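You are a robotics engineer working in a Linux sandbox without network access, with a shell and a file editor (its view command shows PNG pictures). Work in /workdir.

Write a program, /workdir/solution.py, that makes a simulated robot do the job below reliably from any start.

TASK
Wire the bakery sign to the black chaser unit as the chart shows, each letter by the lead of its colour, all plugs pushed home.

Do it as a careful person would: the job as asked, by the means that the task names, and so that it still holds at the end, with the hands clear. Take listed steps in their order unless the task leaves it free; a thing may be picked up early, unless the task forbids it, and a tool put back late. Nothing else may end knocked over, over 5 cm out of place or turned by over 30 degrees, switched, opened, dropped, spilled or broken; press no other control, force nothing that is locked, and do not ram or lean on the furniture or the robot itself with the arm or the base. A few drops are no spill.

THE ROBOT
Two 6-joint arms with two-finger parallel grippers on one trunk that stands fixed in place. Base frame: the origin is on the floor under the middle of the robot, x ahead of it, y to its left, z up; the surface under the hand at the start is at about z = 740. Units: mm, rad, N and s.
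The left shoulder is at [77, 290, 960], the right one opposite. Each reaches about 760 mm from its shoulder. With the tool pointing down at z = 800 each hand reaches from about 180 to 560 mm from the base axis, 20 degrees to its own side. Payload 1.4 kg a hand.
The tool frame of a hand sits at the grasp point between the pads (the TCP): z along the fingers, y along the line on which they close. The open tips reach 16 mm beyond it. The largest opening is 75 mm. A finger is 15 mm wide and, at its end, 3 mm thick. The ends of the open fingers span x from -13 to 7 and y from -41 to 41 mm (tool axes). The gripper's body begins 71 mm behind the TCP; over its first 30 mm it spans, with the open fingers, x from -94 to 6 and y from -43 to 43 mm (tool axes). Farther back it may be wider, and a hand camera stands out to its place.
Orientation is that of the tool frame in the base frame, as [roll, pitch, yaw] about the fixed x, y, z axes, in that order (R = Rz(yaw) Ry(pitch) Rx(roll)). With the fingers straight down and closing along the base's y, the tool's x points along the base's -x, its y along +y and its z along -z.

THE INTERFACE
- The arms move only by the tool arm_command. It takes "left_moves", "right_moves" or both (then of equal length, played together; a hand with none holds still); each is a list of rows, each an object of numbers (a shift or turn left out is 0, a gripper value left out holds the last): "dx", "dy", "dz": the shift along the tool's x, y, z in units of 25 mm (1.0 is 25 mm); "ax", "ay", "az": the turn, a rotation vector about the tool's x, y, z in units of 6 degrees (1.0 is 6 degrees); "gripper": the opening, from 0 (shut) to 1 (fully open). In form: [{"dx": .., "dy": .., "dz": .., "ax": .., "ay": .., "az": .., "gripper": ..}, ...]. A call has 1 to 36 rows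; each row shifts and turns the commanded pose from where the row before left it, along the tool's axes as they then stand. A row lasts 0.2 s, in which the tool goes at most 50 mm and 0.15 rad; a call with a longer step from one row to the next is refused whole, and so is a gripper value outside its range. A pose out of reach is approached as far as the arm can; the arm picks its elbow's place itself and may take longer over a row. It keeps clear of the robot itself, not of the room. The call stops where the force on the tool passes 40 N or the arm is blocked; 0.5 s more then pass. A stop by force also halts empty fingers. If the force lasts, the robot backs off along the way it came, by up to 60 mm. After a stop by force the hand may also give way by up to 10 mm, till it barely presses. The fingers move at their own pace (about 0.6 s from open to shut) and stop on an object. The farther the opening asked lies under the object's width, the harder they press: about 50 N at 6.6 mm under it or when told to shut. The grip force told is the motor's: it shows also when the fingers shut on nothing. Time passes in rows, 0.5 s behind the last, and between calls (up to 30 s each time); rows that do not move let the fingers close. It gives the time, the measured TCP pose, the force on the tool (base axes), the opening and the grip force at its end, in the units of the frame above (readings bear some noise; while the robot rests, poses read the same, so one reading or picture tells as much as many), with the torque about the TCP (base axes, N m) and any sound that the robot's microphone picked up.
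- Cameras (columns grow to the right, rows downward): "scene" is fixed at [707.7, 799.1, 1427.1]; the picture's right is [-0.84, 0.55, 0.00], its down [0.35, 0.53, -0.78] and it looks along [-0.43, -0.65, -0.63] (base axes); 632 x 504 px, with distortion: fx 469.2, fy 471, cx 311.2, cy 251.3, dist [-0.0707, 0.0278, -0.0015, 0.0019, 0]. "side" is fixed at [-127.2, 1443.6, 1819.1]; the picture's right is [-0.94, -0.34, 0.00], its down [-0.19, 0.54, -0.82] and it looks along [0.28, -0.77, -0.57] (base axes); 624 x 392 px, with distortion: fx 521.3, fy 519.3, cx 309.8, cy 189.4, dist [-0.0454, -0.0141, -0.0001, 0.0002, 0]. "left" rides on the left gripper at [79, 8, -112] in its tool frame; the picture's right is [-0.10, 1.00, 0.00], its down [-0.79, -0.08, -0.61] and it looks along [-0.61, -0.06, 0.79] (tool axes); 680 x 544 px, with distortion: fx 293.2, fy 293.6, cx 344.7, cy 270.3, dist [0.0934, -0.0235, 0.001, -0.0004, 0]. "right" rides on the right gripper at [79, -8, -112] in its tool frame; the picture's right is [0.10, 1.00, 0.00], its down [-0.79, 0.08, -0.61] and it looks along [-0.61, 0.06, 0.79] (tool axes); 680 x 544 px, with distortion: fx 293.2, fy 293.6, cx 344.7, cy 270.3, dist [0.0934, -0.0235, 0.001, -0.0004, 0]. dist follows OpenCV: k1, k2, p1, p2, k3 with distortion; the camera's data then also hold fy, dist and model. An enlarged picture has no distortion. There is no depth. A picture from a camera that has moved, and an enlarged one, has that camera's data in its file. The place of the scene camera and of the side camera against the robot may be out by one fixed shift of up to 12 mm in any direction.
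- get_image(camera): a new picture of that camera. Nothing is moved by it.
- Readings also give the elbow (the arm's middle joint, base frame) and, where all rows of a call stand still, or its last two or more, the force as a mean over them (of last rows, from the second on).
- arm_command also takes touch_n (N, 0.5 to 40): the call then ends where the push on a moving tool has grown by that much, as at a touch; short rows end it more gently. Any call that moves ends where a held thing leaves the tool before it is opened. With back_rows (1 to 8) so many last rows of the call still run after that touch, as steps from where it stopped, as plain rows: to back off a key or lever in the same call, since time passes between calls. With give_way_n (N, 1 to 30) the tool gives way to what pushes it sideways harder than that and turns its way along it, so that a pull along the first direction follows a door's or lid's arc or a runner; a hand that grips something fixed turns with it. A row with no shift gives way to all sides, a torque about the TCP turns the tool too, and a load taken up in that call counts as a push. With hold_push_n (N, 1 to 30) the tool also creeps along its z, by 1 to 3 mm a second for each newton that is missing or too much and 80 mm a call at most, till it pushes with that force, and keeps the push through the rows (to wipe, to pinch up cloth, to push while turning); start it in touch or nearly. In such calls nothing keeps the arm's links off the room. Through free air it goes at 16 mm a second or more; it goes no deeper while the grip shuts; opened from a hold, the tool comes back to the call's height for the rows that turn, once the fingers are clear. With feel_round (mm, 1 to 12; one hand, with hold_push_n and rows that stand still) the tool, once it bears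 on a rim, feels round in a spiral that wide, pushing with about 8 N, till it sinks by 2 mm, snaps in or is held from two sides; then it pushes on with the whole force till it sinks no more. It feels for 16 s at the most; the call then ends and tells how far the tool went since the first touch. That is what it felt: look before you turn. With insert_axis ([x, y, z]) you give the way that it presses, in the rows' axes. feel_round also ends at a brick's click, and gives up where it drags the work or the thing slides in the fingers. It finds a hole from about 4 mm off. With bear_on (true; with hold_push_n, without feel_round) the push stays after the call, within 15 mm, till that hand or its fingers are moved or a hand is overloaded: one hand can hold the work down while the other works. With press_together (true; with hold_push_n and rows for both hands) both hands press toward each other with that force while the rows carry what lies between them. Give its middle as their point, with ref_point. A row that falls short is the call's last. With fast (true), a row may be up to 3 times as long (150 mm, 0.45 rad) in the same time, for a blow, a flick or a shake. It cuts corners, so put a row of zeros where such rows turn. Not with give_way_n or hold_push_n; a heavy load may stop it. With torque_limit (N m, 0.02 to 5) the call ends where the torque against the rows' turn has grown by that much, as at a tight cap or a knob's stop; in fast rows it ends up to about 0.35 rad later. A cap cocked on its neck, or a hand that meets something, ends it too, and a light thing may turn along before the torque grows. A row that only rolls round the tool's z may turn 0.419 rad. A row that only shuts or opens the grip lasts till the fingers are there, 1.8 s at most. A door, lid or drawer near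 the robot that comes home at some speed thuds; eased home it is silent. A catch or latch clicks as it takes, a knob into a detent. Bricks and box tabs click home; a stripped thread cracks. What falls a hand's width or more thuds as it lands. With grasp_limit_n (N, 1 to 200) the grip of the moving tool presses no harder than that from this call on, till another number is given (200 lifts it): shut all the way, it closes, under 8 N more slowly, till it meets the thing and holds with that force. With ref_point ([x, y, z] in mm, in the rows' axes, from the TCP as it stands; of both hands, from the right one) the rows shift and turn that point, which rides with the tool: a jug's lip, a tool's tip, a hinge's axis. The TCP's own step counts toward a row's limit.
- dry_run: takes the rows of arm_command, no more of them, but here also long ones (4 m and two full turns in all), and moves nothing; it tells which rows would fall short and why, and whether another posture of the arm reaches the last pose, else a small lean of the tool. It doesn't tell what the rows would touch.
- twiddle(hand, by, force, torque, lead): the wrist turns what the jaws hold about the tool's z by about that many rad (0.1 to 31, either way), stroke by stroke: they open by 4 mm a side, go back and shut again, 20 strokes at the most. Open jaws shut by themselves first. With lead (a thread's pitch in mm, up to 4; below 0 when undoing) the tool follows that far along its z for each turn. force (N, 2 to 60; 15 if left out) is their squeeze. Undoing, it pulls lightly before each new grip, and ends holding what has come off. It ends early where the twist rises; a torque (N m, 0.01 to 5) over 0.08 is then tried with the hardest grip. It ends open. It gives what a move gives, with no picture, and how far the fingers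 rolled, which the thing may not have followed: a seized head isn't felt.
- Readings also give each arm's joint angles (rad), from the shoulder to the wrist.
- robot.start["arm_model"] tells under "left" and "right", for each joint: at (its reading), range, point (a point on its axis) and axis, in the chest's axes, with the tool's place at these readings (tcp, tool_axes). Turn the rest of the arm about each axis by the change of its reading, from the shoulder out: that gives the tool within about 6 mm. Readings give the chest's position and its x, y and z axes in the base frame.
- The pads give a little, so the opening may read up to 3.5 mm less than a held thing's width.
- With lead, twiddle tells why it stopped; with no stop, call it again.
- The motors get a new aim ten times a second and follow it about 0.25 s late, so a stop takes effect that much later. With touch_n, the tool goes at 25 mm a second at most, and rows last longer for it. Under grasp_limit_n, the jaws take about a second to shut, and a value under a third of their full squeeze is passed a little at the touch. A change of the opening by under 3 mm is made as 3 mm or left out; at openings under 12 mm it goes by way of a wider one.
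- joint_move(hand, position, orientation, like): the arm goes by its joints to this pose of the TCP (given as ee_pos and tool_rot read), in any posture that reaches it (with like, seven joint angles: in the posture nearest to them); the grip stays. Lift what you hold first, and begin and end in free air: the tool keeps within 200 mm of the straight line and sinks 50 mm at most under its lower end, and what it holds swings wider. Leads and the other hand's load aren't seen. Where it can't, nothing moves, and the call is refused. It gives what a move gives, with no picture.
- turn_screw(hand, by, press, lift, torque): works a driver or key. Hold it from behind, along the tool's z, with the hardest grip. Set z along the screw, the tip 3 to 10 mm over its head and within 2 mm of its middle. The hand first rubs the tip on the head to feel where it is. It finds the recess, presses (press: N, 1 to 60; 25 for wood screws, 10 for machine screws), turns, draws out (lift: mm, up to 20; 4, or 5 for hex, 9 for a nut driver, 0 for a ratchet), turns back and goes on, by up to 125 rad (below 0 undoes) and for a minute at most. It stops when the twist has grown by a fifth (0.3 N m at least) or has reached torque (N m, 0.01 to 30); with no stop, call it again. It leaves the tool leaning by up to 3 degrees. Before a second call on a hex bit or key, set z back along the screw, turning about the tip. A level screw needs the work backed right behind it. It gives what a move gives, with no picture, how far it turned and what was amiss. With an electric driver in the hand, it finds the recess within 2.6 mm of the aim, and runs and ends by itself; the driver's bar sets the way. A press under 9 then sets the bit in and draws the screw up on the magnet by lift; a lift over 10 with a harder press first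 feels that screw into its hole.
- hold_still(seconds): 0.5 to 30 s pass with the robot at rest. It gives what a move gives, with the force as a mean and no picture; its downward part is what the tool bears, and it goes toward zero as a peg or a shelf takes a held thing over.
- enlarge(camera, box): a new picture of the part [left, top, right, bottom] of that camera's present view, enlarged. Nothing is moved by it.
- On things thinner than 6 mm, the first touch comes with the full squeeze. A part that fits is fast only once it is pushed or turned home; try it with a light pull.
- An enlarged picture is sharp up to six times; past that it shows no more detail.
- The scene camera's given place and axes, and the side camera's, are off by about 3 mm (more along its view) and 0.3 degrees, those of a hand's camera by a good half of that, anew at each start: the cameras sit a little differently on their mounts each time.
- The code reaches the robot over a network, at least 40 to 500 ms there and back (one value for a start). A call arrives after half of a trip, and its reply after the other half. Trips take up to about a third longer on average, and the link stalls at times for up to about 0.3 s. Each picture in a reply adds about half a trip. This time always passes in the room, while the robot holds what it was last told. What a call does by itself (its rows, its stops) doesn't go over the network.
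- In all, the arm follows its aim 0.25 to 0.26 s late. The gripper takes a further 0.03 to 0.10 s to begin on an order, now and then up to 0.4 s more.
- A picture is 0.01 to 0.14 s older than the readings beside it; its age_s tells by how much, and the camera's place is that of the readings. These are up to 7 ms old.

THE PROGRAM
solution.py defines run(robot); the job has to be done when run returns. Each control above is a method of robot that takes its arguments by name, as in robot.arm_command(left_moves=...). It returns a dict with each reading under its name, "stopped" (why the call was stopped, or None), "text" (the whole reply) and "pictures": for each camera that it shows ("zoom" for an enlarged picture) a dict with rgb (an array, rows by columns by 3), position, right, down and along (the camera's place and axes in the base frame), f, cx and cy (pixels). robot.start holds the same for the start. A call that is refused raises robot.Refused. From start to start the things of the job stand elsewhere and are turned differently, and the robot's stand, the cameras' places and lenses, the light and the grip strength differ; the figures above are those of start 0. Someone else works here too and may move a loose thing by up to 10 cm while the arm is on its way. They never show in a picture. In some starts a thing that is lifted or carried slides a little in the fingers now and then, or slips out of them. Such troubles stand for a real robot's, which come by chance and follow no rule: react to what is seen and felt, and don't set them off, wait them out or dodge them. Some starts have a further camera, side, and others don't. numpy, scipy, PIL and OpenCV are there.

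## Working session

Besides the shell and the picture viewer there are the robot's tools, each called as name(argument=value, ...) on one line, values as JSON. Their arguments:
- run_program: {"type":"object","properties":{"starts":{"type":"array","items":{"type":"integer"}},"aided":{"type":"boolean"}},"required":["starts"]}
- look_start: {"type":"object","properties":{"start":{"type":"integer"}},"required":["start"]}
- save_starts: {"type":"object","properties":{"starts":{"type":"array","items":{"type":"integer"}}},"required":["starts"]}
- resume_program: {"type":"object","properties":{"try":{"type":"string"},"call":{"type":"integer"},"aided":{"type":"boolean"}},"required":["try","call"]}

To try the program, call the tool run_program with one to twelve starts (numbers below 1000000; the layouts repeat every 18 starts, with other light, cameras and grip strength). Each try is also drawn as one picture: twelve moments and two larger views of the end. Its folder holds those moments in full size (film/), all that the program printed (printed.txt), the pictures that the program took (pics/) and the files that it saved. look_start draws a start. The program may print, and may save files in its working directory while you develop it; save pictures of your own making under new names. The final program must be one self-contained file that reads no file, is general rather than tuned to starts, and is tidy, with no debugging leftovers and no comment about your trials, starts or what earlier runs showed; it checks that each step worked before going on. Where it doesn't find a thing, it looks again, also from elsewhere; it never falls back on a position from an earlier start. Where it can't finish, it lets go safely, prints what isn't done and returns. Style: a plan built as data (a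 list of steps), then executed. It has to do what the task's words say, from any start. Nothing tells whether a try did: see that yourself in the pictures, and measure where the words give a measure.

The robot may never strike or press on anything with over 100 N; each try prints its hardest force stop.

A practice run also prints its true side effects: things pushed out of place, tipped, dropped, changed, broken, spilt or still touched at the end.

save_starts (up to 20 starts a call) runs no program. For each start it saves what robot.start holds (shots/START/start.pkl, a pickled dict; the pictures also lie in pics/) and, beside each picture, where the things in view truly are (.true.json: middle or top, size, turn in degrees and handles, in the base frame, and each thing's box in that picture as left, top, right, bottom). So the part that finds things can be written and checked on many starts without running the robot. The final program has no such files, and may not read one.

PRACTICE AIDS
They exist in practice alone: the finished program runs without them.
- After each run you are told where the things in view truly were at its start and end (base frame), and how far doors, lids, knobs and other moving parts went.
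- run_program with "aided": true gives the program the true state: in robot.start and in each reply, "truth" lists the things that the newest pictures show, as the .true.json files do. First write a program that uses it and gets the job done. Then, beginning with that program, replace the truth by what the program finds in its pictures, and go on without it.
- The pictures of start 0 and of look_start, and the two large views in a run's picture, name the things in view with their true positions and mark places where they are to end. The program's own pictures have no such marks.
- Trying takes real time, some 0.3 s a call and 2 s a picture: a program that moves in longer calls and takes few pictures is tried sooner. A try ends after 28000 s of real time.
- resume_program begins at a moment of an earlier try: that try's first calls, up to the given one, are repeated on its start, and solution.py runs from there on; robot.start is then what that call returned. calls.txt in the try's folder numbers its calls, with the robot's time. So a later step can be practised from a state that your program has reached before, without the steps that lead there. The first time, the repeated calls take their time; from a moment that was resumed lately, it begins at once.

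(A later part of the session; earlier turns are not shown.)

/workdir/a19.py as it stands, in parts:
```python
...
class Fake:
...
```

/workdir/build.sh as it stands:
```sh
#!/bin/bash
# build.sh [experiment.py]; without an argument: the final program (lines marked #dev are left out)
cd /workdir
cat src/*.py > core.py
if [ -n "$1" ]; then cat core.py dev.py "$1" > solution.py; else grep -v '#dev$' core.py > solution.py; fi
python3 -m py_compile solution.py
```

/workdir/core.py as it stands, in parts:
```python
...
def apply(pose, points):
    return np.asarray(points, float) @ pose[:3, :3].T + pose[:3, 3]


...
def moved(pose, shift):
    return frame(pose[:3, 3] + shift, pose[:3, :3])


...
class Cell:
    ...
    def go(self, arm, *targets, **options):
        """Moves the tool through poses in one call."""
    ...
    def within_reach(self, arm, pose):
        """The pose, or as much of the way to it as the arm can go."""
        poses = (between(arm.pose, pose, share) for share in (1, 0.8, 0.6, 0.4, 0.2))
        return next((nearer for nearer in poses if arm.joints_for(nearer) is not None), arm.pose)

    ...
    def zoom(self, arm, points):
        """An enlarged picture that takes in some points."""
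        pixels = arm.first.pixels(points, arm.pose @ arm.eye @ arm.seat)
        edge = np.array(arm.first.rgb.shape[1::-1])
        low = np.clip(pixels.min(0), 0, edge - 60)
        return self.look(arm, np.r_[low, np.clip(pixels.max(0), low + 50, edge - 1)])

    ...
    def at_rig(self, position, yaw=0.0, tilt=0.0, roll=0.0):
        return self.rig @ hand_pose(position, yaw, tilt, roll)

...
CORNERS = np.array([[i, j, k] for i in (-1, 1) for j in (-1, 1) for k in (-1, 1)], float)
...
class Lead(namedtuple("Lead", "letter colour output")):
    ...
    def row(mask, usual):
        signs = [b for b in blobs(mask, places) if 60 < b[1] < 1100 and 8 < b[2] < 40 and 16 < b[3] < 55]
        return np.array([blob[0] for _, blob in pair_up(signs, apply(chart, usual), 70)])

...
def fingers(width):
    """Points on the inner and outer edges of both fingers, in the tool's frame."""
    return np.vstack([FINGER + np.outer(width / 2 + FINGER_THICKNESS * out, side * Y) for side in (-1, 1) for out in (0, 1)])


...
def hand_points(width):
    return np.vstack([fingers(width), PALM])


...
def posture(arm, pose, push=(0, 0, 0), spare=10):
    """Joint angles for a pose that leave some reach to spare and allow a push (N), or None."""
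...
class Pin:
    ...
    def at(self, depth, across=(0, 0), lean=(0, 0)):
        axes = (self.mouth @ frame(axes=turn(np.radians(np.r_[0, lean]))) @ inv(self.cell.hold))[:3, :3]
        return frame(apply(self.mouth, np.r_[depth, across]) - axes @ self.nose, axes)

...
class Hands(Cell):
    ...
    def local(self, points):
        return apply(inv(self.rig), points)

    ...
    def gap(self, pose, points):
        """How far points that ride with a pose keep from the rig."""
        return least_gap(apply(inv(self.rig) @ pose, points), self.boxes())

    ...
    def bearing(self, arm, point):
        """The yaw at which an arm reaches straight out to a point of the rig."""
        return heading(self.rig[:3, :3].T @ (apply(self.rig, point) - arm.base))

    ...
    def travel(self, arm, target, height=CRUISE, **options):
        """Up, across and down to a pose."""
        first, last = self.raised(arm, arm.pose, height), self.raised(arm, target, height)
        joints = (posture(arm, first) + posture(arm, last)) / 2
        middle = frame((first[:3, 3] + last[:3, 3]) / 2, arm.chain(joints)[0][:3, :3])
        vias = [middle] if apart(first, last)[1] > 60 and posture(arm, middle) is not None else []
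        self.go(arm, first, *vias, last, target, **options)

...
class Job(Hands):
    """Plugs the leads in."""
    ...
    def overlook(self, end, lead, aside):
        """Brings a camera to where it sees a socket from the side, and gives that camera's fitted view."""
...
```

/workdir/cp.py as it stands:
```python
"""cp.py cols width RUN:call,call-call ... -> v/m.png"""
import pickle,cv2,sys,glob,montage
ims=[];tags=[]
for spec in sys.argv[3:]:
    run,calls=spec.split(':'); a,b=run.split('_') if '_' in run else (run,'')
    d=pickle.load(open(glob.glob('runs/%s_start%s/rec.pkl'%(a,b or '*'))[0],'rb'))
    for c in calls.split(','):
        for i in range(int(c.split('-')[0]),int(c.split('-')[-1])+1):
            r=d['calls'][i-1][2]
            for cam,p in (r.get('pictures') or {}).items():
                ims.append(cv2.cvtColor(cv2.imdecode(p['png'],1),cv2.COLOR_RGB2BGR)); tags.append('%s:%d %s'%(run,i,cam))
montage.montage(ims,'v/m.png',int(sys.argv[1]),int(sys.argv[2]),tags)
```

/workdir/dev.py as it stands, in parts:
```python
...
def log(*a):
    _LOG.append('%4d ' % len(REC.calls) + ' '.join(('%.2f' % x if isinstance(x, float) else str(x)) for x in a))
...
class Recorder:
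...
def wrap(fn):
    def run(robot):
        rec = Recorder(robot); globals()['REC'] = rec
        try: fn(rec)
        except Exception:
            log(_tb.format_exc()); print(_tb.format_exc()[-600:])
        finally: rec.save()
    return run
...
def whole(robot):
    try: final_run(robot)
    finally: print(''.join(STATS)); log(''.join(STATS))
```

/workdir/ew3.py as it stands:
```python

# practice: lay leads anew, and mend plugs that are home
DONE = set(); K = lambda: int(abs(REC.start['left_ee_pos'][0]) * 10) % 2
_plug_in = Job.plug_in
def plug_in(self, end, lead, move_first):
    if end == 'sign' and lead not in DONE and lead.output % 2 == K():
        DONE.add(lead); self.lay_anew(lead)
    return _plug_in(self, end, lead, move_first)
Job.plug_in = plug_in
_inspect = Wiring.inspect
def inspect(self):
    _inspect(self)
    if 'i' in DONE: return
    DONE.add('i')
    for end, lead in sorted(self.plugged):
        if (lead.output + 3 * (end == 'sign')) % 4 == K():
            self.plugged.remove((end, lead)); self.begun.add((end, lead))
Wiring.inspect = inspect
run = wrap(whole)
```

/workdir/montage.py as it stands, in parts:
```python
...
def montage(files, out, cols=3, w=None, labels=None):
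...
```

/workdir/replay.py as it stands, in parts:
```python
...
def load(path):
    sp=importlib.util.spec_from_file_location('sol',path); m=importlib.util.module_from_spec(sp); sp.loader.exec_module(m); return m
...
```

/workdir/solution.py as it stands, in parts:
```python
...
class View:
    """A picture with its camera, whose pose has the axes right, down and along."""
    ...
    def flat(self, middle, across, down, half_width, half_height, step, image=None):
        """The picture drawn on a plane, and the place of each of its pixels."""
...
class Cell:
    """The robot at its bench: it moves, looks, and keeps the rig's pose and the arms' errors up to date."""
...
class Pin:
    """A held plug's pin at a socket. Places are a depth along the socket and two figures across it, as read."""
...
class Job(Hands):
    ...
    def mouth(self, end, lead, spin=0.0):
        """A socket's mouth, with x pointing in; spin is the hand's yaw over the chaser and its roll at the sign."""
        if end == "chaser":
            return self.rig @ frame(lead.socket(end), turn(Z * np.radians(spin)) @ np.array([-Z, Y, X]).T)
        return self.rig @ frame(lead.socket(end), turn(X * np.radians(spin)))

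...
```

View /workdir/v/m.png

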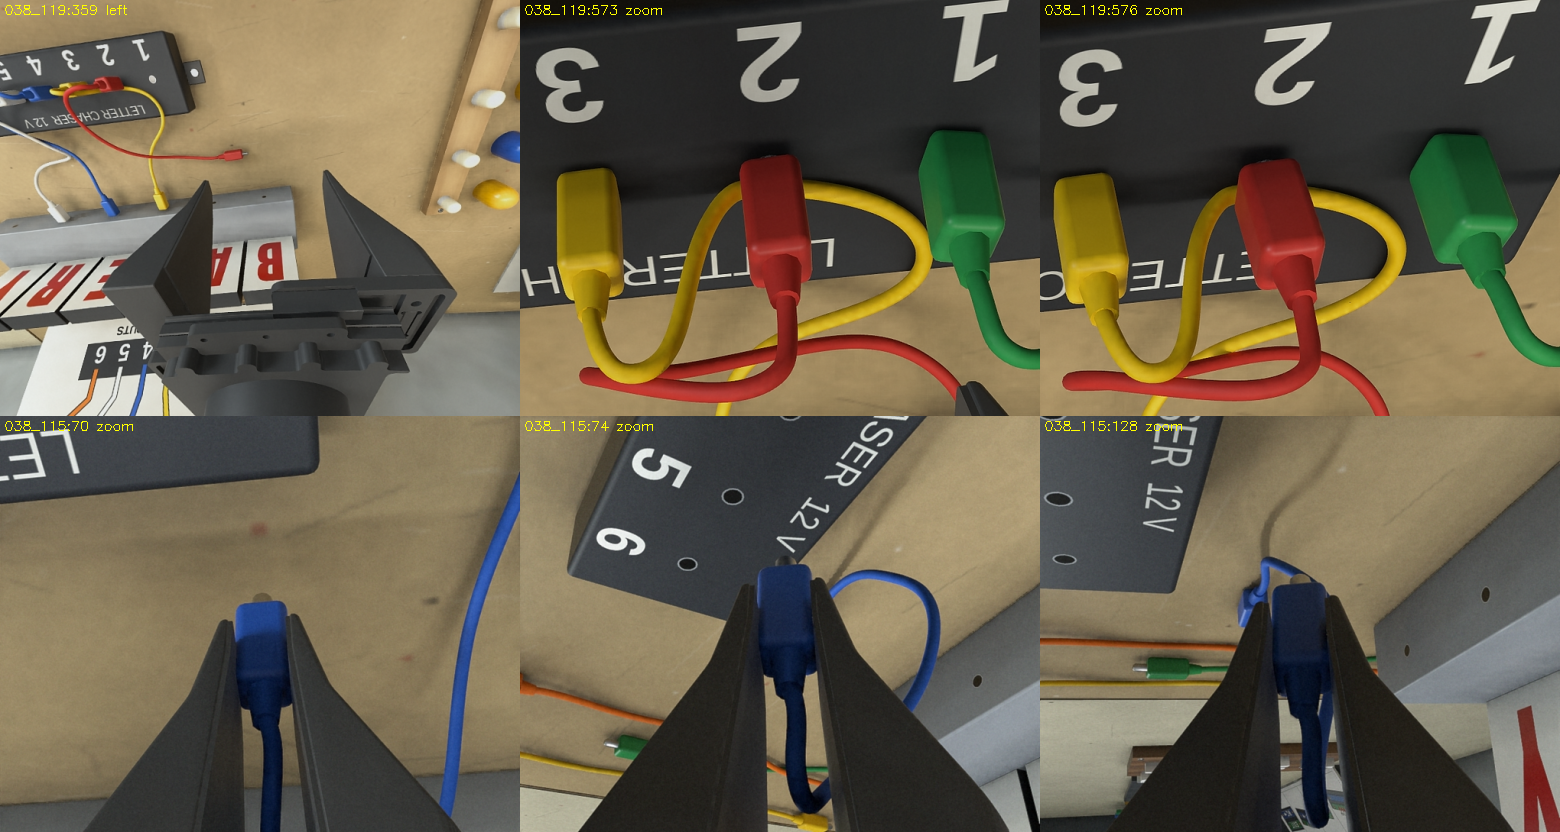

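```bash
cd /workdir && cat replay.py; cat montage.py; nproc
```

```text
import pickle, cv2, numpy as np, importlib.util, sys
class End(BaseException): pass
class Fake:
    class Refused(Exception): pass
    def __init__(s, folder, stop=None):
        d=pickle.load(open(folder+'/rec.pkl','rb')); s.start=d['start']; s.calls=d['calls']; s.i=0; s.stop=stop
    def __getattr__(s,name):
        def call(**k):
            if s.i>=len(s.calls) or (s.stop and s.i>=s.stop): raise End()
            n,kk,r=s.calls[s.i]; s.i+=1
            if n!=name: print('replay diverged at',s.i,n,name); raise End()
            return unpack(r)
        return call
def unpack(r):
    r=dict(r)
    if r.get('pictures'): r['pictures']={c:dict(p,rgb=cv2.imdecode(p['png'],1)) for c,p in r['pictures'].items()}
    return r
def load(path):
    sp=importlib.util.spec_from_file_location('sol',path); m=importlib.util.module_from_spec(sp); sp.loader.exec_module(m); return m
def views(folder, m, errors=None):
    """All pictures of a run as Views with the arms' state, numbered by call."""
    f=Fake(folder); arms={n:m.Arm(n,f.start) for n in m.SIDE}; out={}
    if errors:
        for n in arms: arms[n].errors=errors[n]
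    for i,(n,k,r) in enumerate(f.calls):
        if 'left_ee_pos' in r:
            for a in arms.values(): a.read(r)
        if r.get('pictures') and k.get('camera') in arms:
            r=unpack(r); v=m.View(list(r['pictures'].values())[0]); a=arms[k['camera']]
            v.arm,v.parts=a,a.error_motions(a.joints); v.pose=a.camera(v)[0]; v.truth=r.get('truth'); v.tools={n:b.pose for n,b in arms.items()}; v.width=a.width; v.zoom=n=='enlarge'
            out[i+1]=v
    return out
def save(name,im): cv2.imwrite(name,np.clip(im,0,255).astype(np.uint8)[...,::-1] if im.ndim==3 else np.clip(im,0,255).astype(np.uint8))
import sys, cv2, numpy as np
def montage(files, out, cols=3, w=None, labels=None):
    ims=[cv2.imread(f) if isinstance(f,str) else f for f in files]
    ims=[i if i is not None else np.zeros((100,100,3),np.uint8) for i in ims]
    if w: ims=[cv2.resize(i,(w,int(i.shape[0]*w/i.shape[1])),interpolation=cv2.INTER_AREA if w<i.shape[1] else cv2.INTER_CUBIC) for i in ims]
    H=max(i.shape[0] for i in ims); W=max(i.shape[1] for i in ims)
    rows=(len(ims)+cols-1)//cols
    M=np.zeros((rows*H,cols*W,3),np.uint8)
    for k,i in enumerate(ims):
        r,c=divmod(k,cols); M[r*H:r*H+i.shape[0],c*W:c*W+i.shape[1]]=i
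        lab=labels[k] if labels else (files[k][-40:] if isinstance(files[k],str) else str(k))
        cv2.putText(M,lab,(c*W+4,r*H+14),0,0.45,(0,255,255),1)
    cv2.imwrite(out,M)
if __name__=='__main__':
    montage(sys.argv[4:],sys.argv[1],int(sys.argv[2]),int(sys.argv[3]) or None)
2
```

```bash
cd /workdir && cp solution.py sol038.py && (cat src_v5/*.py dev.py ew3.py > sol037.py) && cat > a37.py <<'E'
import sys,pickle,os,numpy as np,replay
for folder in sys.argv[2:]:
    m=replay.load(sys.argv[1]); f=replay.Fake(folder); out=[]
    m.Recorder.save=lambda s:None
    seek=m.Pin.seek
    look=m.Cell.look
    def look2(s,arm,box=None):
        s.last=look(s,arm,box); return s.last
    m.Cell.look=look2
    def seek2(s,shoves,tries=14):
        c=s.cell; v=c.last
        out.append(dict(call=f.i,chaser=abs(s.mouth[2,0])>0.9,rgb=v.rgb,lens=v.lens,dist=v.dist,pose=v.pose,rig=c.rig,mouth=s.mouth,hold=c.hold,tool=s.arm.pose,marks=len(getattr(v,'marks',())),balance=s.arm.balance))
        return seek(s,shoves,tries)
    m.Pin.seek=seek2
    try: m.run(f)
    except replay.End: pass
    pickle.dump(out,open(folder+'/sockets.pkl','wb')); print(folder,len(out),flush=True)
E
time (python3 a37.py sol038.py runs/038_start119 runs/038_start108 runs/038_start115 runs/038_start117 > v/o1.txt 2>&1 & python3 a37.py sol038.py runs/038_start120 runs/038_start122 > v/o2.txt 2>&1; python3 a37.py sol037.py runs/037_start6 runs/037_start3 >> v/o2.txt 2>&1; wait); grep runs v/o1.txt v/o2.txt; grep diverged v/o?.txt
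```

```text
v/o1.txt:runs/038_start119 12
v/o1.txt:runs/038_start108 12
v/o1.txt:runs/038_start115 16
v/o1.txt:runs/038_start117 12
v/o2.txt:runs/038_start120 12
v/o2.txt:runs/038_start122 12
v/o2.txt:runs/037_start6 16
v/o2.txt:runs/037_start3 15
real	3m57.409s
user	7m18.951s
sys	0m6.889s
```

```bash
cd /workdir && cat > a38.py <<'E'
import pickle,glob,numpy as np,cv2,replay,montage
m=replay.load('solution.py')
ims=[];tags=[]
for f in sorted(glob.glob('runs/03[78]*/sockets.pkl')):
    for s in pickle.load(open(f,'rb')):
        if not s['chaser']: continue
        v=m.View.__new__(m.View); v.rgb,v.lens,v.dist,v.pose=s['rgb'],s['lens'],s['dist'],s['pose']
        im,pl=v.flat(s['mouth'][:3,3]+2*m.Z,s['rig'][:3,1],s['rig'][:3,0],40,40,0.5)
        im=cv2.cvtColor(im.astype(np.uint8),cv2.COLOR_RGB2BGR); cv2.circle(im,(80,80),22,(255,255,0),1)
        ims.append(im); tags.append('%s:%d'%(f.split('start')[1].split('/')[0],s['call']))
montage.montage(ims,'v/m.png',10,None,tags)
E
python3 a38.py
```

```text
(no output)
```

View /workdir/v/m.png

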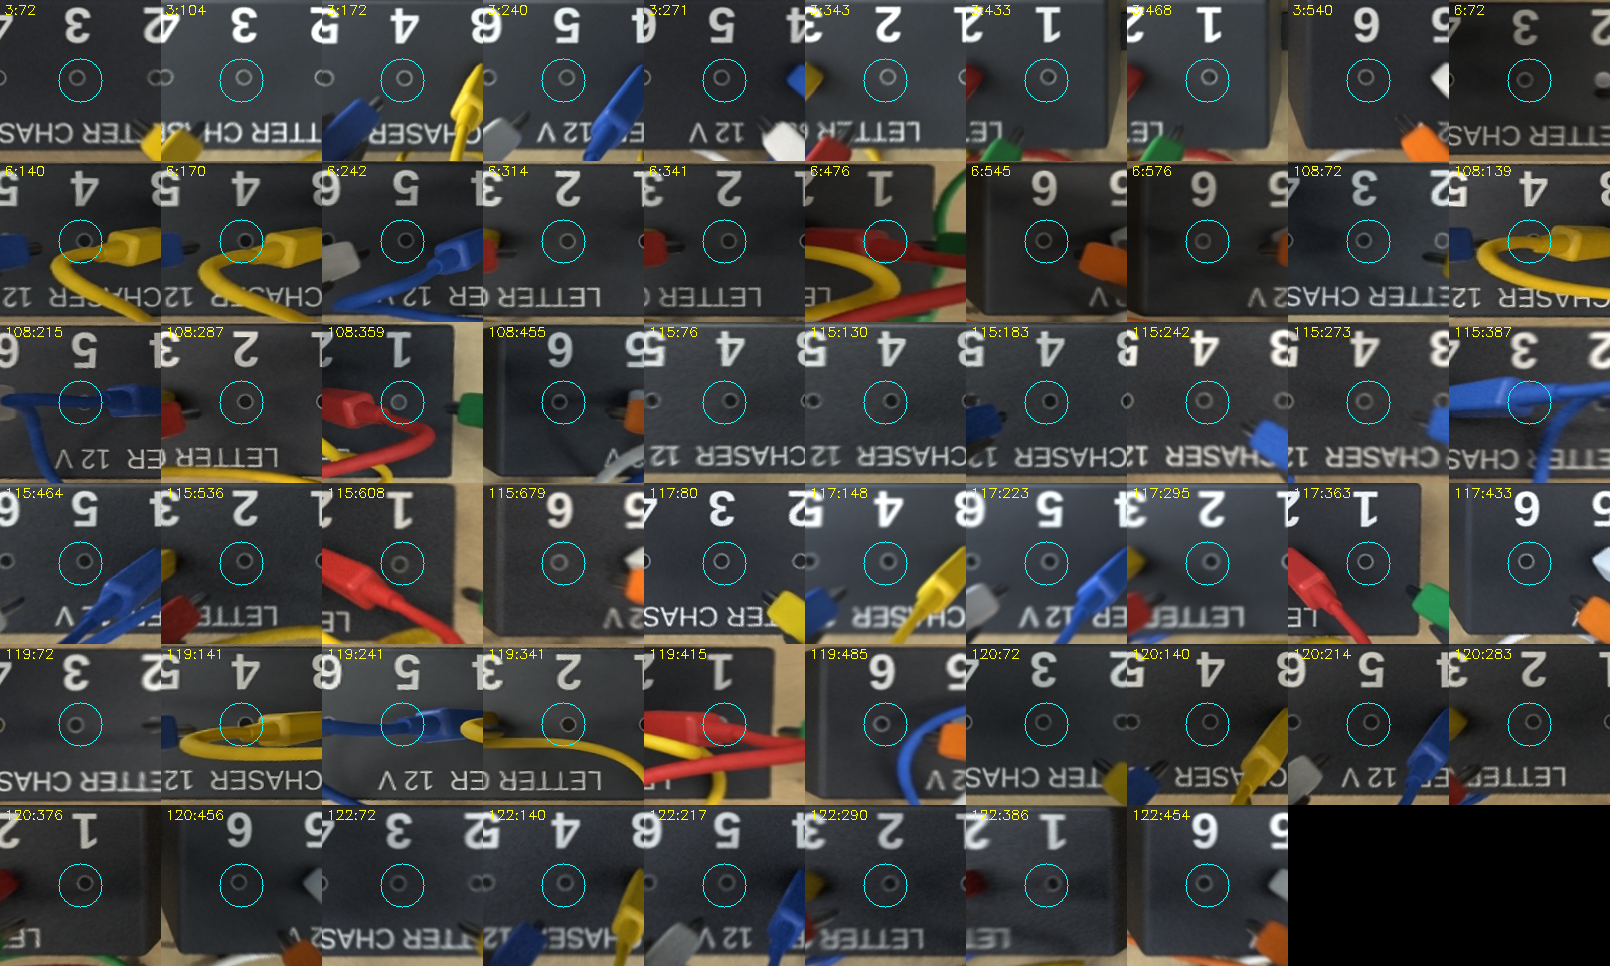

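```bash
cd /workdir && cat > ex1.py <<'E'
RESUME = ('038_start119', 313)
class Stop(BaseException): pass
def sweep(job, arm, lead, reach):
    socket = lead.socket('chaser')
    inward = -np.sign(socket[1])
    for spin in job.bearing(arm, socket) + np.array([0, -15, 15, -30, 30, -45, -60]) * arm.side:
        poses = [job.at_rig(socket + [x, 0, 0], spin, 20) for x in (-20, 10, reach)]
        poses = [moved(p, apply(job.rig, socket + [x, 0, 0]) - apply(p, (6, 0, 16))) for p, x in zip(poses, (-20, 10, reach))]
        poses = [moved(p, Z * (job.rig[2, 3] + 0.5 - apply(p, fingers(0))[:, 2].min())) for p in poses]
        log('spin', spin, [(round(job.gap(p, hand_points(0)), 1), posture(arm, p) is not None) for p in poses])
        if all(posture(arm, p) is not None for p in poses): break
    job.travel(arm, moved(poses[0], Z * 15), 100, grip=0)
    job.go(arm, poses[0], step=5, push=-Z * 1.0)
    log('at', job.local(apply(arm.pose, (6, 0, 16))))
    job.go(arm, *poses[1:], step=8, push=-Z * 1.0)
    log('at', job.local(apply(arm.pose, (6, 0, 16))))
    job.robot.get_image(camera=arm.name)
    job.go(arm, job.within_reach(arm, moved(poses[-1], Z * 60)), step=15)
_plug_in = Job.plug_in
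def plug_in(self, end, lead, move_first):
    if lead.colour == 'red':
        v = self.overlook('chaser', lead, 0); self.zoom(v.arm, apply(self.rig, lead.socket('chaser') + CORNERS * (50, 70, 1)))
        for reach in (60, 80):
            sweep(self, v.arm, lead, reach)
            v = self.overlook('chaser', lead, 0); self.zoom(v.arm, apply(self.rig, lead.socket('chaser') + CORNERS * (50, 70, 1)))
        raise Stop()
    return _plug_in(self, end, lead, move_first)
Job.plug_in = plug_in
def whole2(robot):
    try: whole(robot)
    except Stop: pass
run = wrap(whole2)
E
./build.sh ex1.py
```

```text
(no output)
```

resume_program(try="038_start119", call=313)

```text
start 119: the program ran to its end; ended at 618 s after 19 calls; force stops 0; side effects: none; picture: runs/039_start119/film.png
truly, at the start (base frame, mm): green jumper lead middle [360.0, -296.0, 743.0]; green barrel plug middle [208.0, -288.0, 746.0], turned -89.0 degrees; green barrel plug middle [511.0, -321.0, 746.0], turned -103.0 degrees; red jumper lead middle [449.0, 412.0, 743.0]; red barrel plug middle [296.0, 399.0, 746.0], turned -85.0 degrees; red barrel plug middle [602.0, 426.0, 746.0], turned -85.0 degrees; yellow jumper lead middle [462.0, -286.0, 745.0]; yellow barrel plug middle [322.0, -346.0, 747.0], turned -64.0 degrees; yellow barrel plug middle [610.0, -251.0, 746.0], turned -86.0 degrees; blue jumper lead middle [392.0, 280.0, 743.0]; blue barrel plug middle [245.0, 235.0, 746.0], turned -73.0 degrees; blue barrel plug middle [538.0, 326.0, 746.0], turned -73.0 degrees; white jumper lead middle [343.0, 377.0, 743.0]; white barrel plug middle [190.0, 382.0, 746.0], turned -92.0 degrees; white barrel plug middle [497.0, 372.0, 746.0], turned -92.0 degrees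; orange jumper lead middle [348.0, -245.0, 743.0]
truly, at the end (base frame, mm): green jumper lead middle [360.0, -300.0, 743.0]; green barrel plug middle [208.0, -288.0, 746.0], turned -89.0 degrees; green barrel plug middle [511.0, -322.0, 746.0], turned -98.0 degrees; red jumper lead middle [448.0, 412.0, 743.0]; red barrel plug middle [295.0, 399.0, 746.0], turned -84.0 degrees; red barrel plug middle [601.0, 426.0, 746.0], turned -85.0 degrees; yellow jumper lead middle [336.0, 107.0, 780.0]; yellow barrel plug middle [283.0, 60.0, 788.0], turned -1.0 degrees; yellow barrel plug middle [442.0, 82.0, 770.0], turned -92.0 degrees; blue jumper lead middle [321.0, -18.0, 785.0]; blue barrel plug middle [281.0, 20.0, 788.0], turned -172.0 degrees; blue barrel plug middle [443.0, -1.0, 770.0], turned 60.0 degrees; white jumper lead middle [343.0, -49.0, 777.0]; white barrel plug middle [443.0, -83.0, 771.0], turned -152.0 degrees; white barrel plug middle [282.0, -19.0, 788.0], turned -85.0 degrees; orange jumper lead middle [348.0, -241.0, 743.0]
plug the white lead into output 5: the plug does not turn in the fingers
plug the white lead into letter R: the plug is not where it was
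plug the white lead into letter R: the plug is not where it was
 yC:.17 yS:.13 bC:.17 bS:..16 wC:T.21 wS:TTs.16 rC:
```

```bash
cd /workdir && tail -14 runs/039_start119/log.txt | cut -c1-200; python3 cp.py 4 400 039_119:314-332
```

```text
 308 peck [ 0. -1.] landed [-0.2 -1.4] gain 3.0 [11.5  2.3 -0.1]
 309    shove 13: depth 5.2 [11.5  2.  -0.4] 12.20
 310    [heard: snap]
 310    shove 16: depth 9.5 [15.7  1.4 -0.2] 12.20
 313 ===== plug the red lead into output 2 t=560
 316 spin -41.90 [(np.float64(0.5), False), (np.float64(0.5), True), (np.float64(18.4), True)]
 316 spin -56.90 [(np.float64(0.5), True), (np.float64(0.5), True), (np.float64(18.2), True)]
 318 at [-16.8  59.6   1.9]
 319 at [ 4.7 61.7 -1.4]
 324 spin -41.90 [(np.float64(0.5), False), (np.float64(0.5), True), (np.float64(37.2), True)]
 324 spin -56.90 [(np.float64(0.5), True), (np.float64(0.5), True), (np.float64(37.2), True)]
 326 at [-21.5  61.8  -0.5]
 327 at [17.1 68.4 -0.6]
 332  yC:.17 yS:.13 bC:.17 bS:..16 wC:T.21 wS:TTs.16 rC:
```

View /workdir/v/m.png

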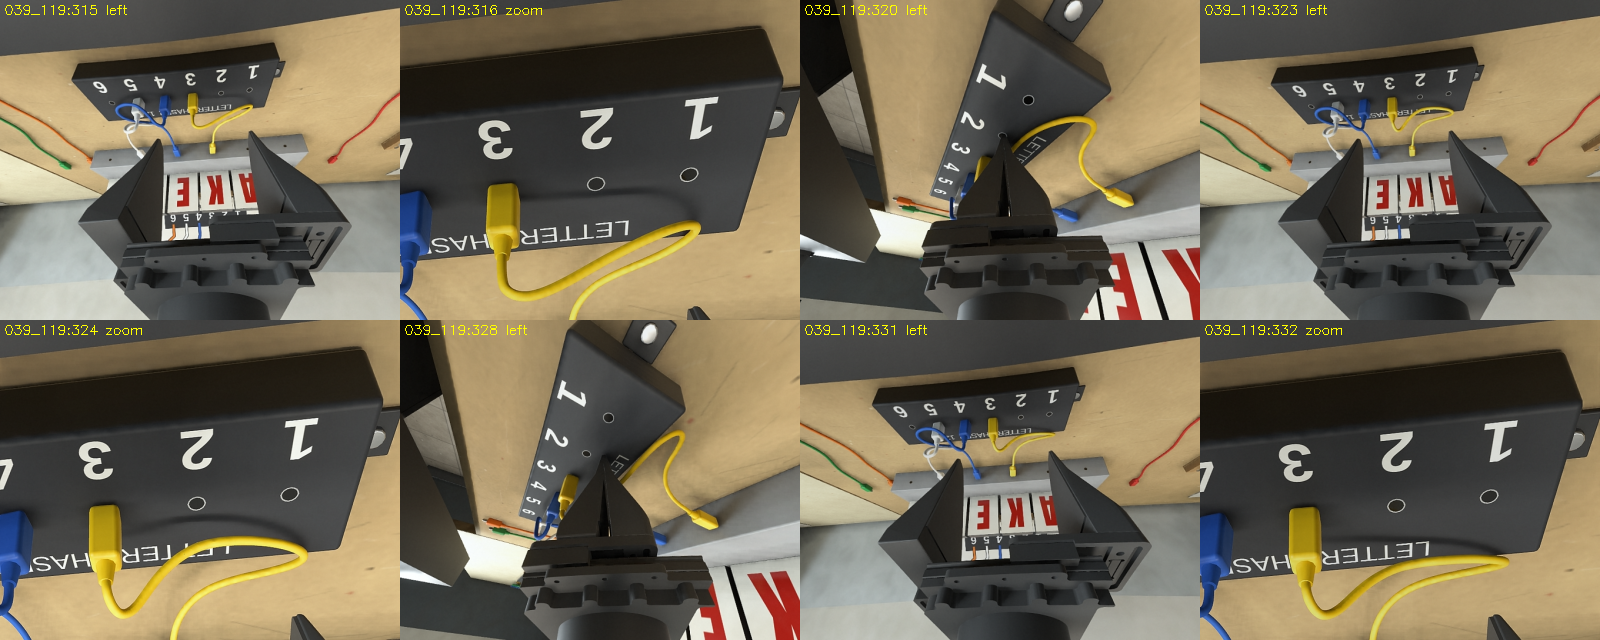

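```bash
cd /workdir && python3 - <<'E'
import pickle,glob,numpy as np,replay
d=pickle.load(open('runs/039_start119/rec.pkl','rb'))
for i in (318,319,327):
    n,k,r=d['calls'][i-1]; print(i,len(k['left_moves']),r['left_ee_pos'],r['left_ft_force'],r['stopped'])
m=replay.load('sol038.py')
for f in sorted(glob.glob('runs/03[78]*/sockets.pkl')):
    fk=replay.Fake(f[:-12]); job=m.Job(fk); row=[]
    for s in pickle.load(open(f,'rb')):
        if not s['chaser']: continue
        job.rig=s['rig']; job.hold=s['hold']
        r=fk.calls[s['call']-2][2]
        arm=min(job.arms.values(),key=lambda a:np.linalg.norm(np.array(r[a.name+'_ee_pos'])-s['tool'][:3,3]))
        pin=m.Pin(job,arm,s['mouth']); near=(pin.mouth[:3,:3].T@-job.rig[:3,0])[1:]
        ok=[d for d in (0,8,11,14,18,24) if all(m.posture(arm,pin.at(z,near*d),spare=0) is not None for z in (-20,0))]
        row.append('%s%d'%(arm.name[0],max(ok,default=-1)))
    print(f[5:-12],round(job.rig[0,3]),row)
E
```

```text
318 4 [263.1, 101.6, 792.4] [1.8, 1.6, 4.4] None
319 12 [287.5, 103.6, 790.2] [-12.8, -0.2, 6.4] None
327 14 [300.2, 109.8, 791.1] [-12.6, 1.1, 8.1] None
037_start3 380 ['r24', 'l24', 'l24', 'l24', 'r24', 'l24', 'l24', 'l24', 'r24']
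037_start6 268 ['r24', 'l24', 'l24', 'l24', 'l24', 'l24', 'r24', 'r24', 'r24']
038_start108 273 ['r24', 'l24', 'l24', 'l24', 'r24', 'r24']
038_start115 321 ['l24', 'l24', 'l24', 'r24', 'r24', 'r24', 'l24', 'l24', 'r24', 'r24']
038_start117 330 ['r24', 'l24', 'l24', 'l24', 'r24', 'r24']
038_start119 275 ['r24', 'l24', 'l24', 'l24', 'r24', 'r24']
038_start120 370 ['r24', 'l24', 'l24', 'l24', 'l24', 'r24']
038_start122 341 ['r24', 'l24', 'l24', 'l24', 'l24', 'r24']
```

```bash
cd /workdir && grep -h "standing" runs/03[578]_*/log.txt | awk '{print $3, $5, $(NF>0?10:10)}' | sort | uniq -c | sort -k2,2 -k3,3n -k4,4n | awk '{printf "%s/%s/%s:%s  ", $2,$3,$4,$1} END {print ""}'; grep -n "TROUBLE" -B4 runs/038_start119/log.txt runs/038_start108/log.txt | cut -c1-200
```

```text
chaser/-60/2.5:3  chaser/-60/3.0:1  chaser/-60/3.5:1  chaser/0/-1.5:5  chaser/0/-1.0:11  chaser/0/-0.5:15  chaser/0/-0.0:36  chaser/0/0.5:51  chaser/0/1.0:9  chaser/0/1.5:9  chaser/0/2.0:7  chaser/0/2.5:2  chaser/0/3.0:3  chaser/60/2.5:2  chaser/60/3.0:3  sign/-60/-2.0:2  sign/-60/-1.5:2  sign/-60/-1.0:3  sign/-60/-0.5:5  sign/-60/-0.0:2  sign/-60/0.5:1  sign/-60/2.0:1  sign/0/-3.0:4  sign/0/-2.5:10  sign/0/-2.0:7  sign/0/-1.5:27  sign/0/-1.0:25  sign/0/-0.5:25  sign/0/-0.0:24  sign/0/0.5:10  sign/0/1.0:3  sign/0/1.5:1  sign/0/2.0:1  sign/0/5.5:2  sign/0/6.0:2  sign/60/-2.0:1  
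runs/038_start119/log.txt-65- 195 shut 12.50 off [-0.4 -0.3  0.3]
runs/038_start119/log.txt-66- 201 in hand 0.65 c [ 4.8  0.4 11.5] g 69.8 tip [26.4  0.7 19.4] guess c [ 3.4  0.  15.3] g 69.8
runs/038_start119/log.txt-67- 206 pivoted [ 50.6 112.7  -0.4] 12.90
runs/038_start119/log.txt-68- 209 in hand 0.90 c [-5.   0.7 20.4] g 72.4 tip [16.9  1.5 27.3] guess c [ 0.   0.4 17.8] g 24.0
runs/038_start119/log.txt:69: 209 TROUBLE the plug does not turn in the fingers
--
runs/038_start119/log.txt-86- 256 ===== plug the white lead into letter R t=440
runs/038_start119/log.txt-87- 259 survey right white [('0.95', 'rig [  67.9 -251.2  -29.6] h -130'), ('0.49', 'rig [  58.9 -102.7  -29.6] h -34')] None
runs/038_start119/log.txt-88- 259 take left Take(way=1, tilt=26, roll=8, back=4.6, opening=30, skew=12)
runs/038_start119/log.txt-89- 262 close look 0.54 q 0.87 rig [  67.4 -252.6  -28.9] h -131 moved [-0.5 -1.4  0.8]
runs/038_start119/log.txt:90: 262 TROUBLE the plug is not where it was
runs/038_start119/log.txt-91- 265 survey right white [('0.94', 'rig [  67.9 -251.5  -29.6] h -130'), ('0.51', 'rig [  81.1 -152.4  -29.6] h -85'), ('0.49', 'rig [  59.2 -102.2  -29.6] h -34'), ('0.46'
runs/038_start119/log.txt-92- 265 take left Take(way=1, tilt=26, roll=8, back=4.6, opening=30, skew=12)
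runs/038_start119/log.txt-93- 268 close look 0.56 q 0.84 rig [  67.4 -252.5  -28.9] h -131 moved [-0.5 -1.1  0.7]
runs/038_start119/log.txt:94: 268 TROUBLE the plug is not where it was
--
runs/038_start108/log.txt-150- 408 shut 12.60 off [ 0.1  0.3 -0.4]
runs/038_start108/log.txt-151- 414 in hand 0.86 c [ 5.3 -0.2 11.6] g 80.3 tip [27.9 -0.1 15.4] guess c [ 5.1  0.  12.6] g 80.1
runs/038_start108/log.txt-152- 419 pivoted [  50.1 -110.8    2.4] 12.80
runs/038_start108/log.txt-153- 422 in hand 0.82 c [-6.   0.1 21.5] g 67.5 tip [15.2 -0.6 30.3] guess c [-1.5 -0.2 19. ] g 24.0
runs/038_start108/log.txt:154: 422 TROUBLE the plug does not turn in the fingers
```

```bash
cd /workdir && python3 cp.py 4 400 038_119:200-212,255-275 038_108:395-420
```

```text
(no output)
```

View /workdir/v/m.png

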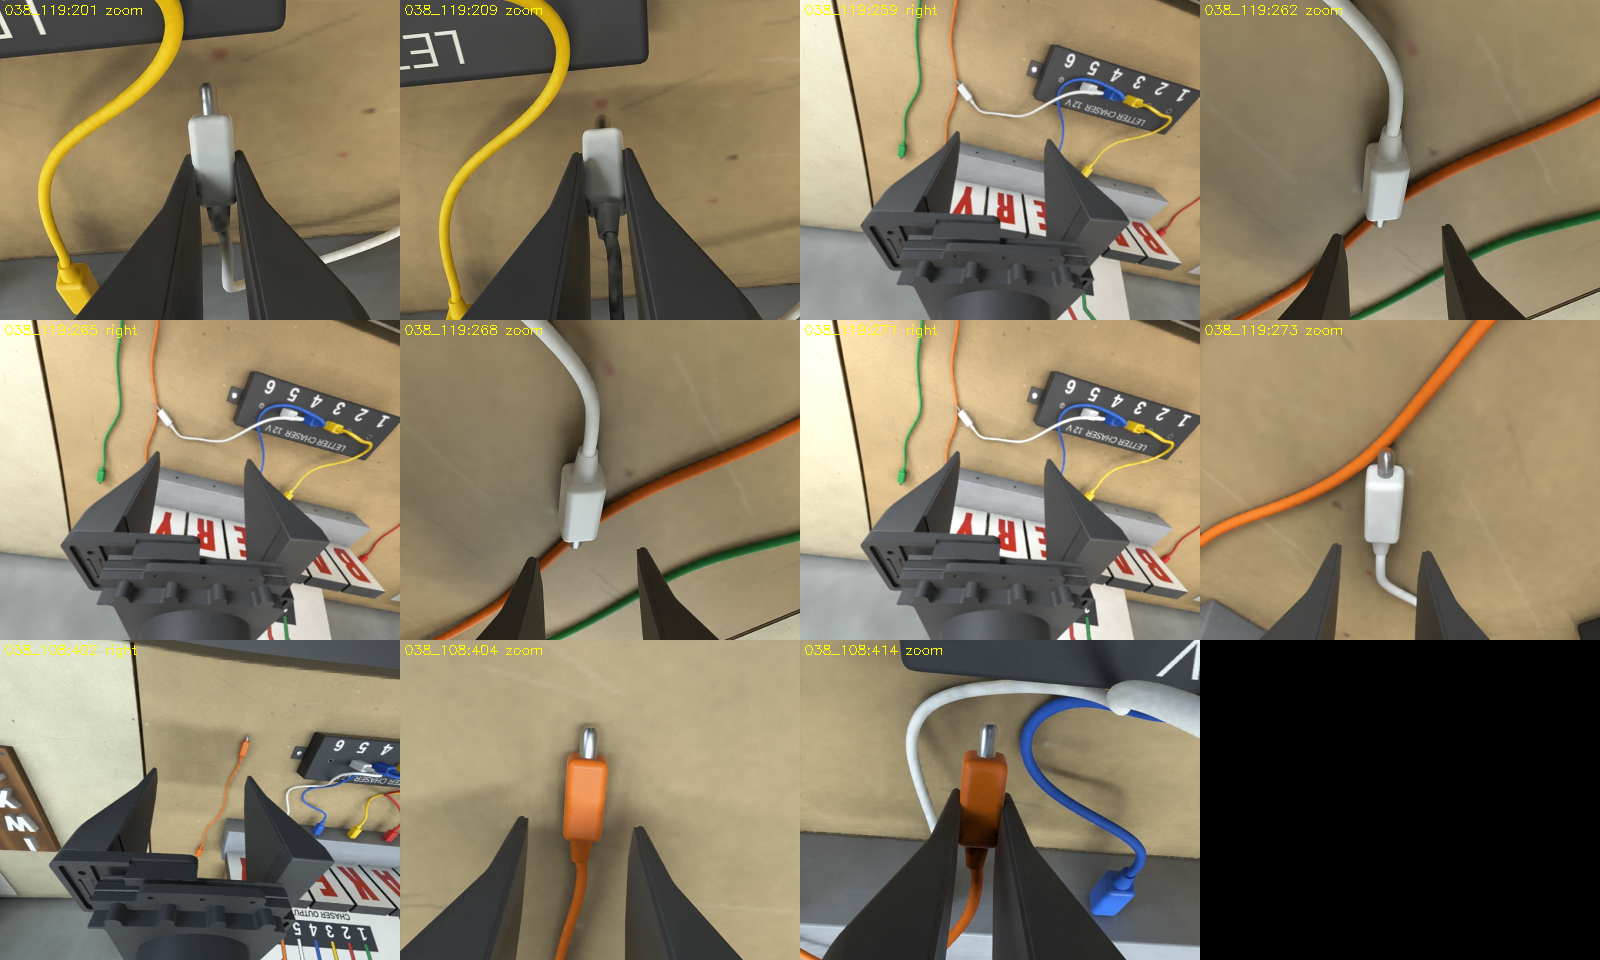

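```bash
cd /workdir && for f in runs/03[578]_*/log.txt; do echo -n "${f:5:13} "; grep "standing chaser" $f | awk '$5==0 {printf "%s:%s(%s,%s) ", substr($4,1,1), $10, $8, $7}'; echo; done
```

```text
035_start1/lo g:0.5(1.00,6) r:-1.0(0.94,6) y:0.5(0.99,6) b:0.5(0.99,6) w:-0.0(0.84,6) o:0.5(1.00,6) 
035_start10/l g:0.5(1.00,6) r:-1.5(0.93,6) y:-0.0(1.00,6) b:1.5(0.94,6) w:1.0(0.79,6) o:0.5(1.00,6) 
035_start2/lo g:-0.0(1.00,6) r:-0.5(1.00,6) y:-0.0(1.00,6) b:0.5(0.94,6) w:1.5(0.84,6) o:-0.0(1.00,6) 
035_start4/lo g:-0.0(1.00,6) r:-0.0(1.00,6) y:0.5(1.00,6) b:-0.5(1.00,6) w:0.5(0.90,6) o:-0.5(1.00,6) 
035_start5/lo g:0.5(1.00,6) r:2.0(0.94,6) y:0.5(1.00,6) b:1.0(0.99,6) w:-0.0(0.82,6) o:-0.0(1.00,6) 
035_start8/lo g:0.5(1.00,6) r:2.0(0.94,6) y:-0.0(0.97,6) b:-0.0(1.00,6) w:0.5(0.80,6) o:-1.0(0.99,6) 
037_start20/l r:-0.0(1.00,7) y:0.5(1.00,7) b:1.0(1.00,7) w:1.5(0.82,7) o:1.5(0.94,7) w:1.5(0.79,7) g:-0.5(0.94,7) g:-1.0(0.94,7) g:-0.5(0.94,7) r:0.5(1.00,7) y:0.5(1.00,7) b:0.5(0.99,7) w:-0.5(0.88,7) o:1.5(0.94,7) g:-0.5(1.00,7) r:-0.0(1.00,7) y:0.5(1.00,7) b:1.0(1.00,7) w:-1.0(0.84,7) o:2.0(0.94,7) 
037_start23/l g:1.0(1.00,6) r:2.0(0.94,6) y:0.5(1.00,6) b:0.5(0.93,6) w:1.5(0.74,6) o:-0.0(1.00,6) r:0.5(0.97,6) o:-0.0(1.00,6) g:0.5(1.00,6) r:0.5(0.90,6) y:0.5(1.00,6) b:0.5(0.94,6) w:1.5(0.76,6) o:-0.0(1.00,6) 
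037_start3/lo g:0.5(1.00,6) r:-0.0(1.00,6) y:-0.5(1.00,6) b:0.5(1.00,6) w:-0.0(0.84,6) o:-0.5(1.00,6) w:-1.5(0.82,6) g:-0.0(1.00,6) g:-1.5(0.94,6) r:0.5(1.00,6) y:-1.0(0.98,6) b:0.5(0.99,6) w:-0.5(0.83,6) o:-0.0(1.00,6) 
037_start6/lo g:0.5(1.00,6) r:-1.0(0.90,6) y:0.5(1.00,6) b:0.5(0.94,6) w:-0.0(0.79,6) o:1.0(1.00,6) r:-1.0(0.89,6) o:0.5(1.00,6) g:0.5(1.00,6) r:-1.5(0.92,6) y:0.5(1.00,6) b:0.5(0.94,6) w:1.5(0.77,6) o:2.0(0.94,6) 
038_start108/ g:-1.0(0.94,6) r:-0.0(0.95,6) y:0.5(0.98,6) b:0.5(1.00,6) w:-0.0(0.81,6) o:0.5(1.00,6) 
038_start115/ g:-0.0(1.00,6) r:-0.0(1.00,6) y:1.0(1.00,6) b:2.0(0.94,6) w:-1.5(0.76,6) o:-0.5(0.96,6) 
038_start117/ g:-0.5(1.00,6) r:-1.0(0.94,6) y:-0.0(1.00,6) b:0.5(0.98,6) w:0.5(0.92,6) o:0.5(1.00,6) 
038_start119/ g:-1.0(0.94,6) r:3.0(1.00,6) y:1.0(1.00,6) b:-0.5(1.00,6) w:0.5(0.72,6) o:0.5(0.86,6) r:2.5(1.00,6) g:-1.0(0.94,6) r:3.0(1.00,6) y:-0.0(1.00,6) b:-0.5(1.00,6) w:-0.0(0.71,6) o:0.5(0.85,6) r:2.5(1.00,6) g:-0.0(0.99,6) r:3.0(1.00,6) y:-0.0(1.00,6) b:-0.5(1.00,6) w:0.5(0.72,6) o:0.5(0.83,6) 
038_start120/ g:0.5(0.99,6) r:0.5(1.00,6) y:-0.0(1.00,6) b:1.0(0.94,6) w:0.5(0.90,6) o:-0.0(1.00,6) 
038_start122/ g:2.0(0.85,6) r:-0.0(0.99,6) y:0.5(1.00,6) b:-0.0(0.99,6) w:-0.0(0.84,6) o:-0.0(1.00,6) 
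```

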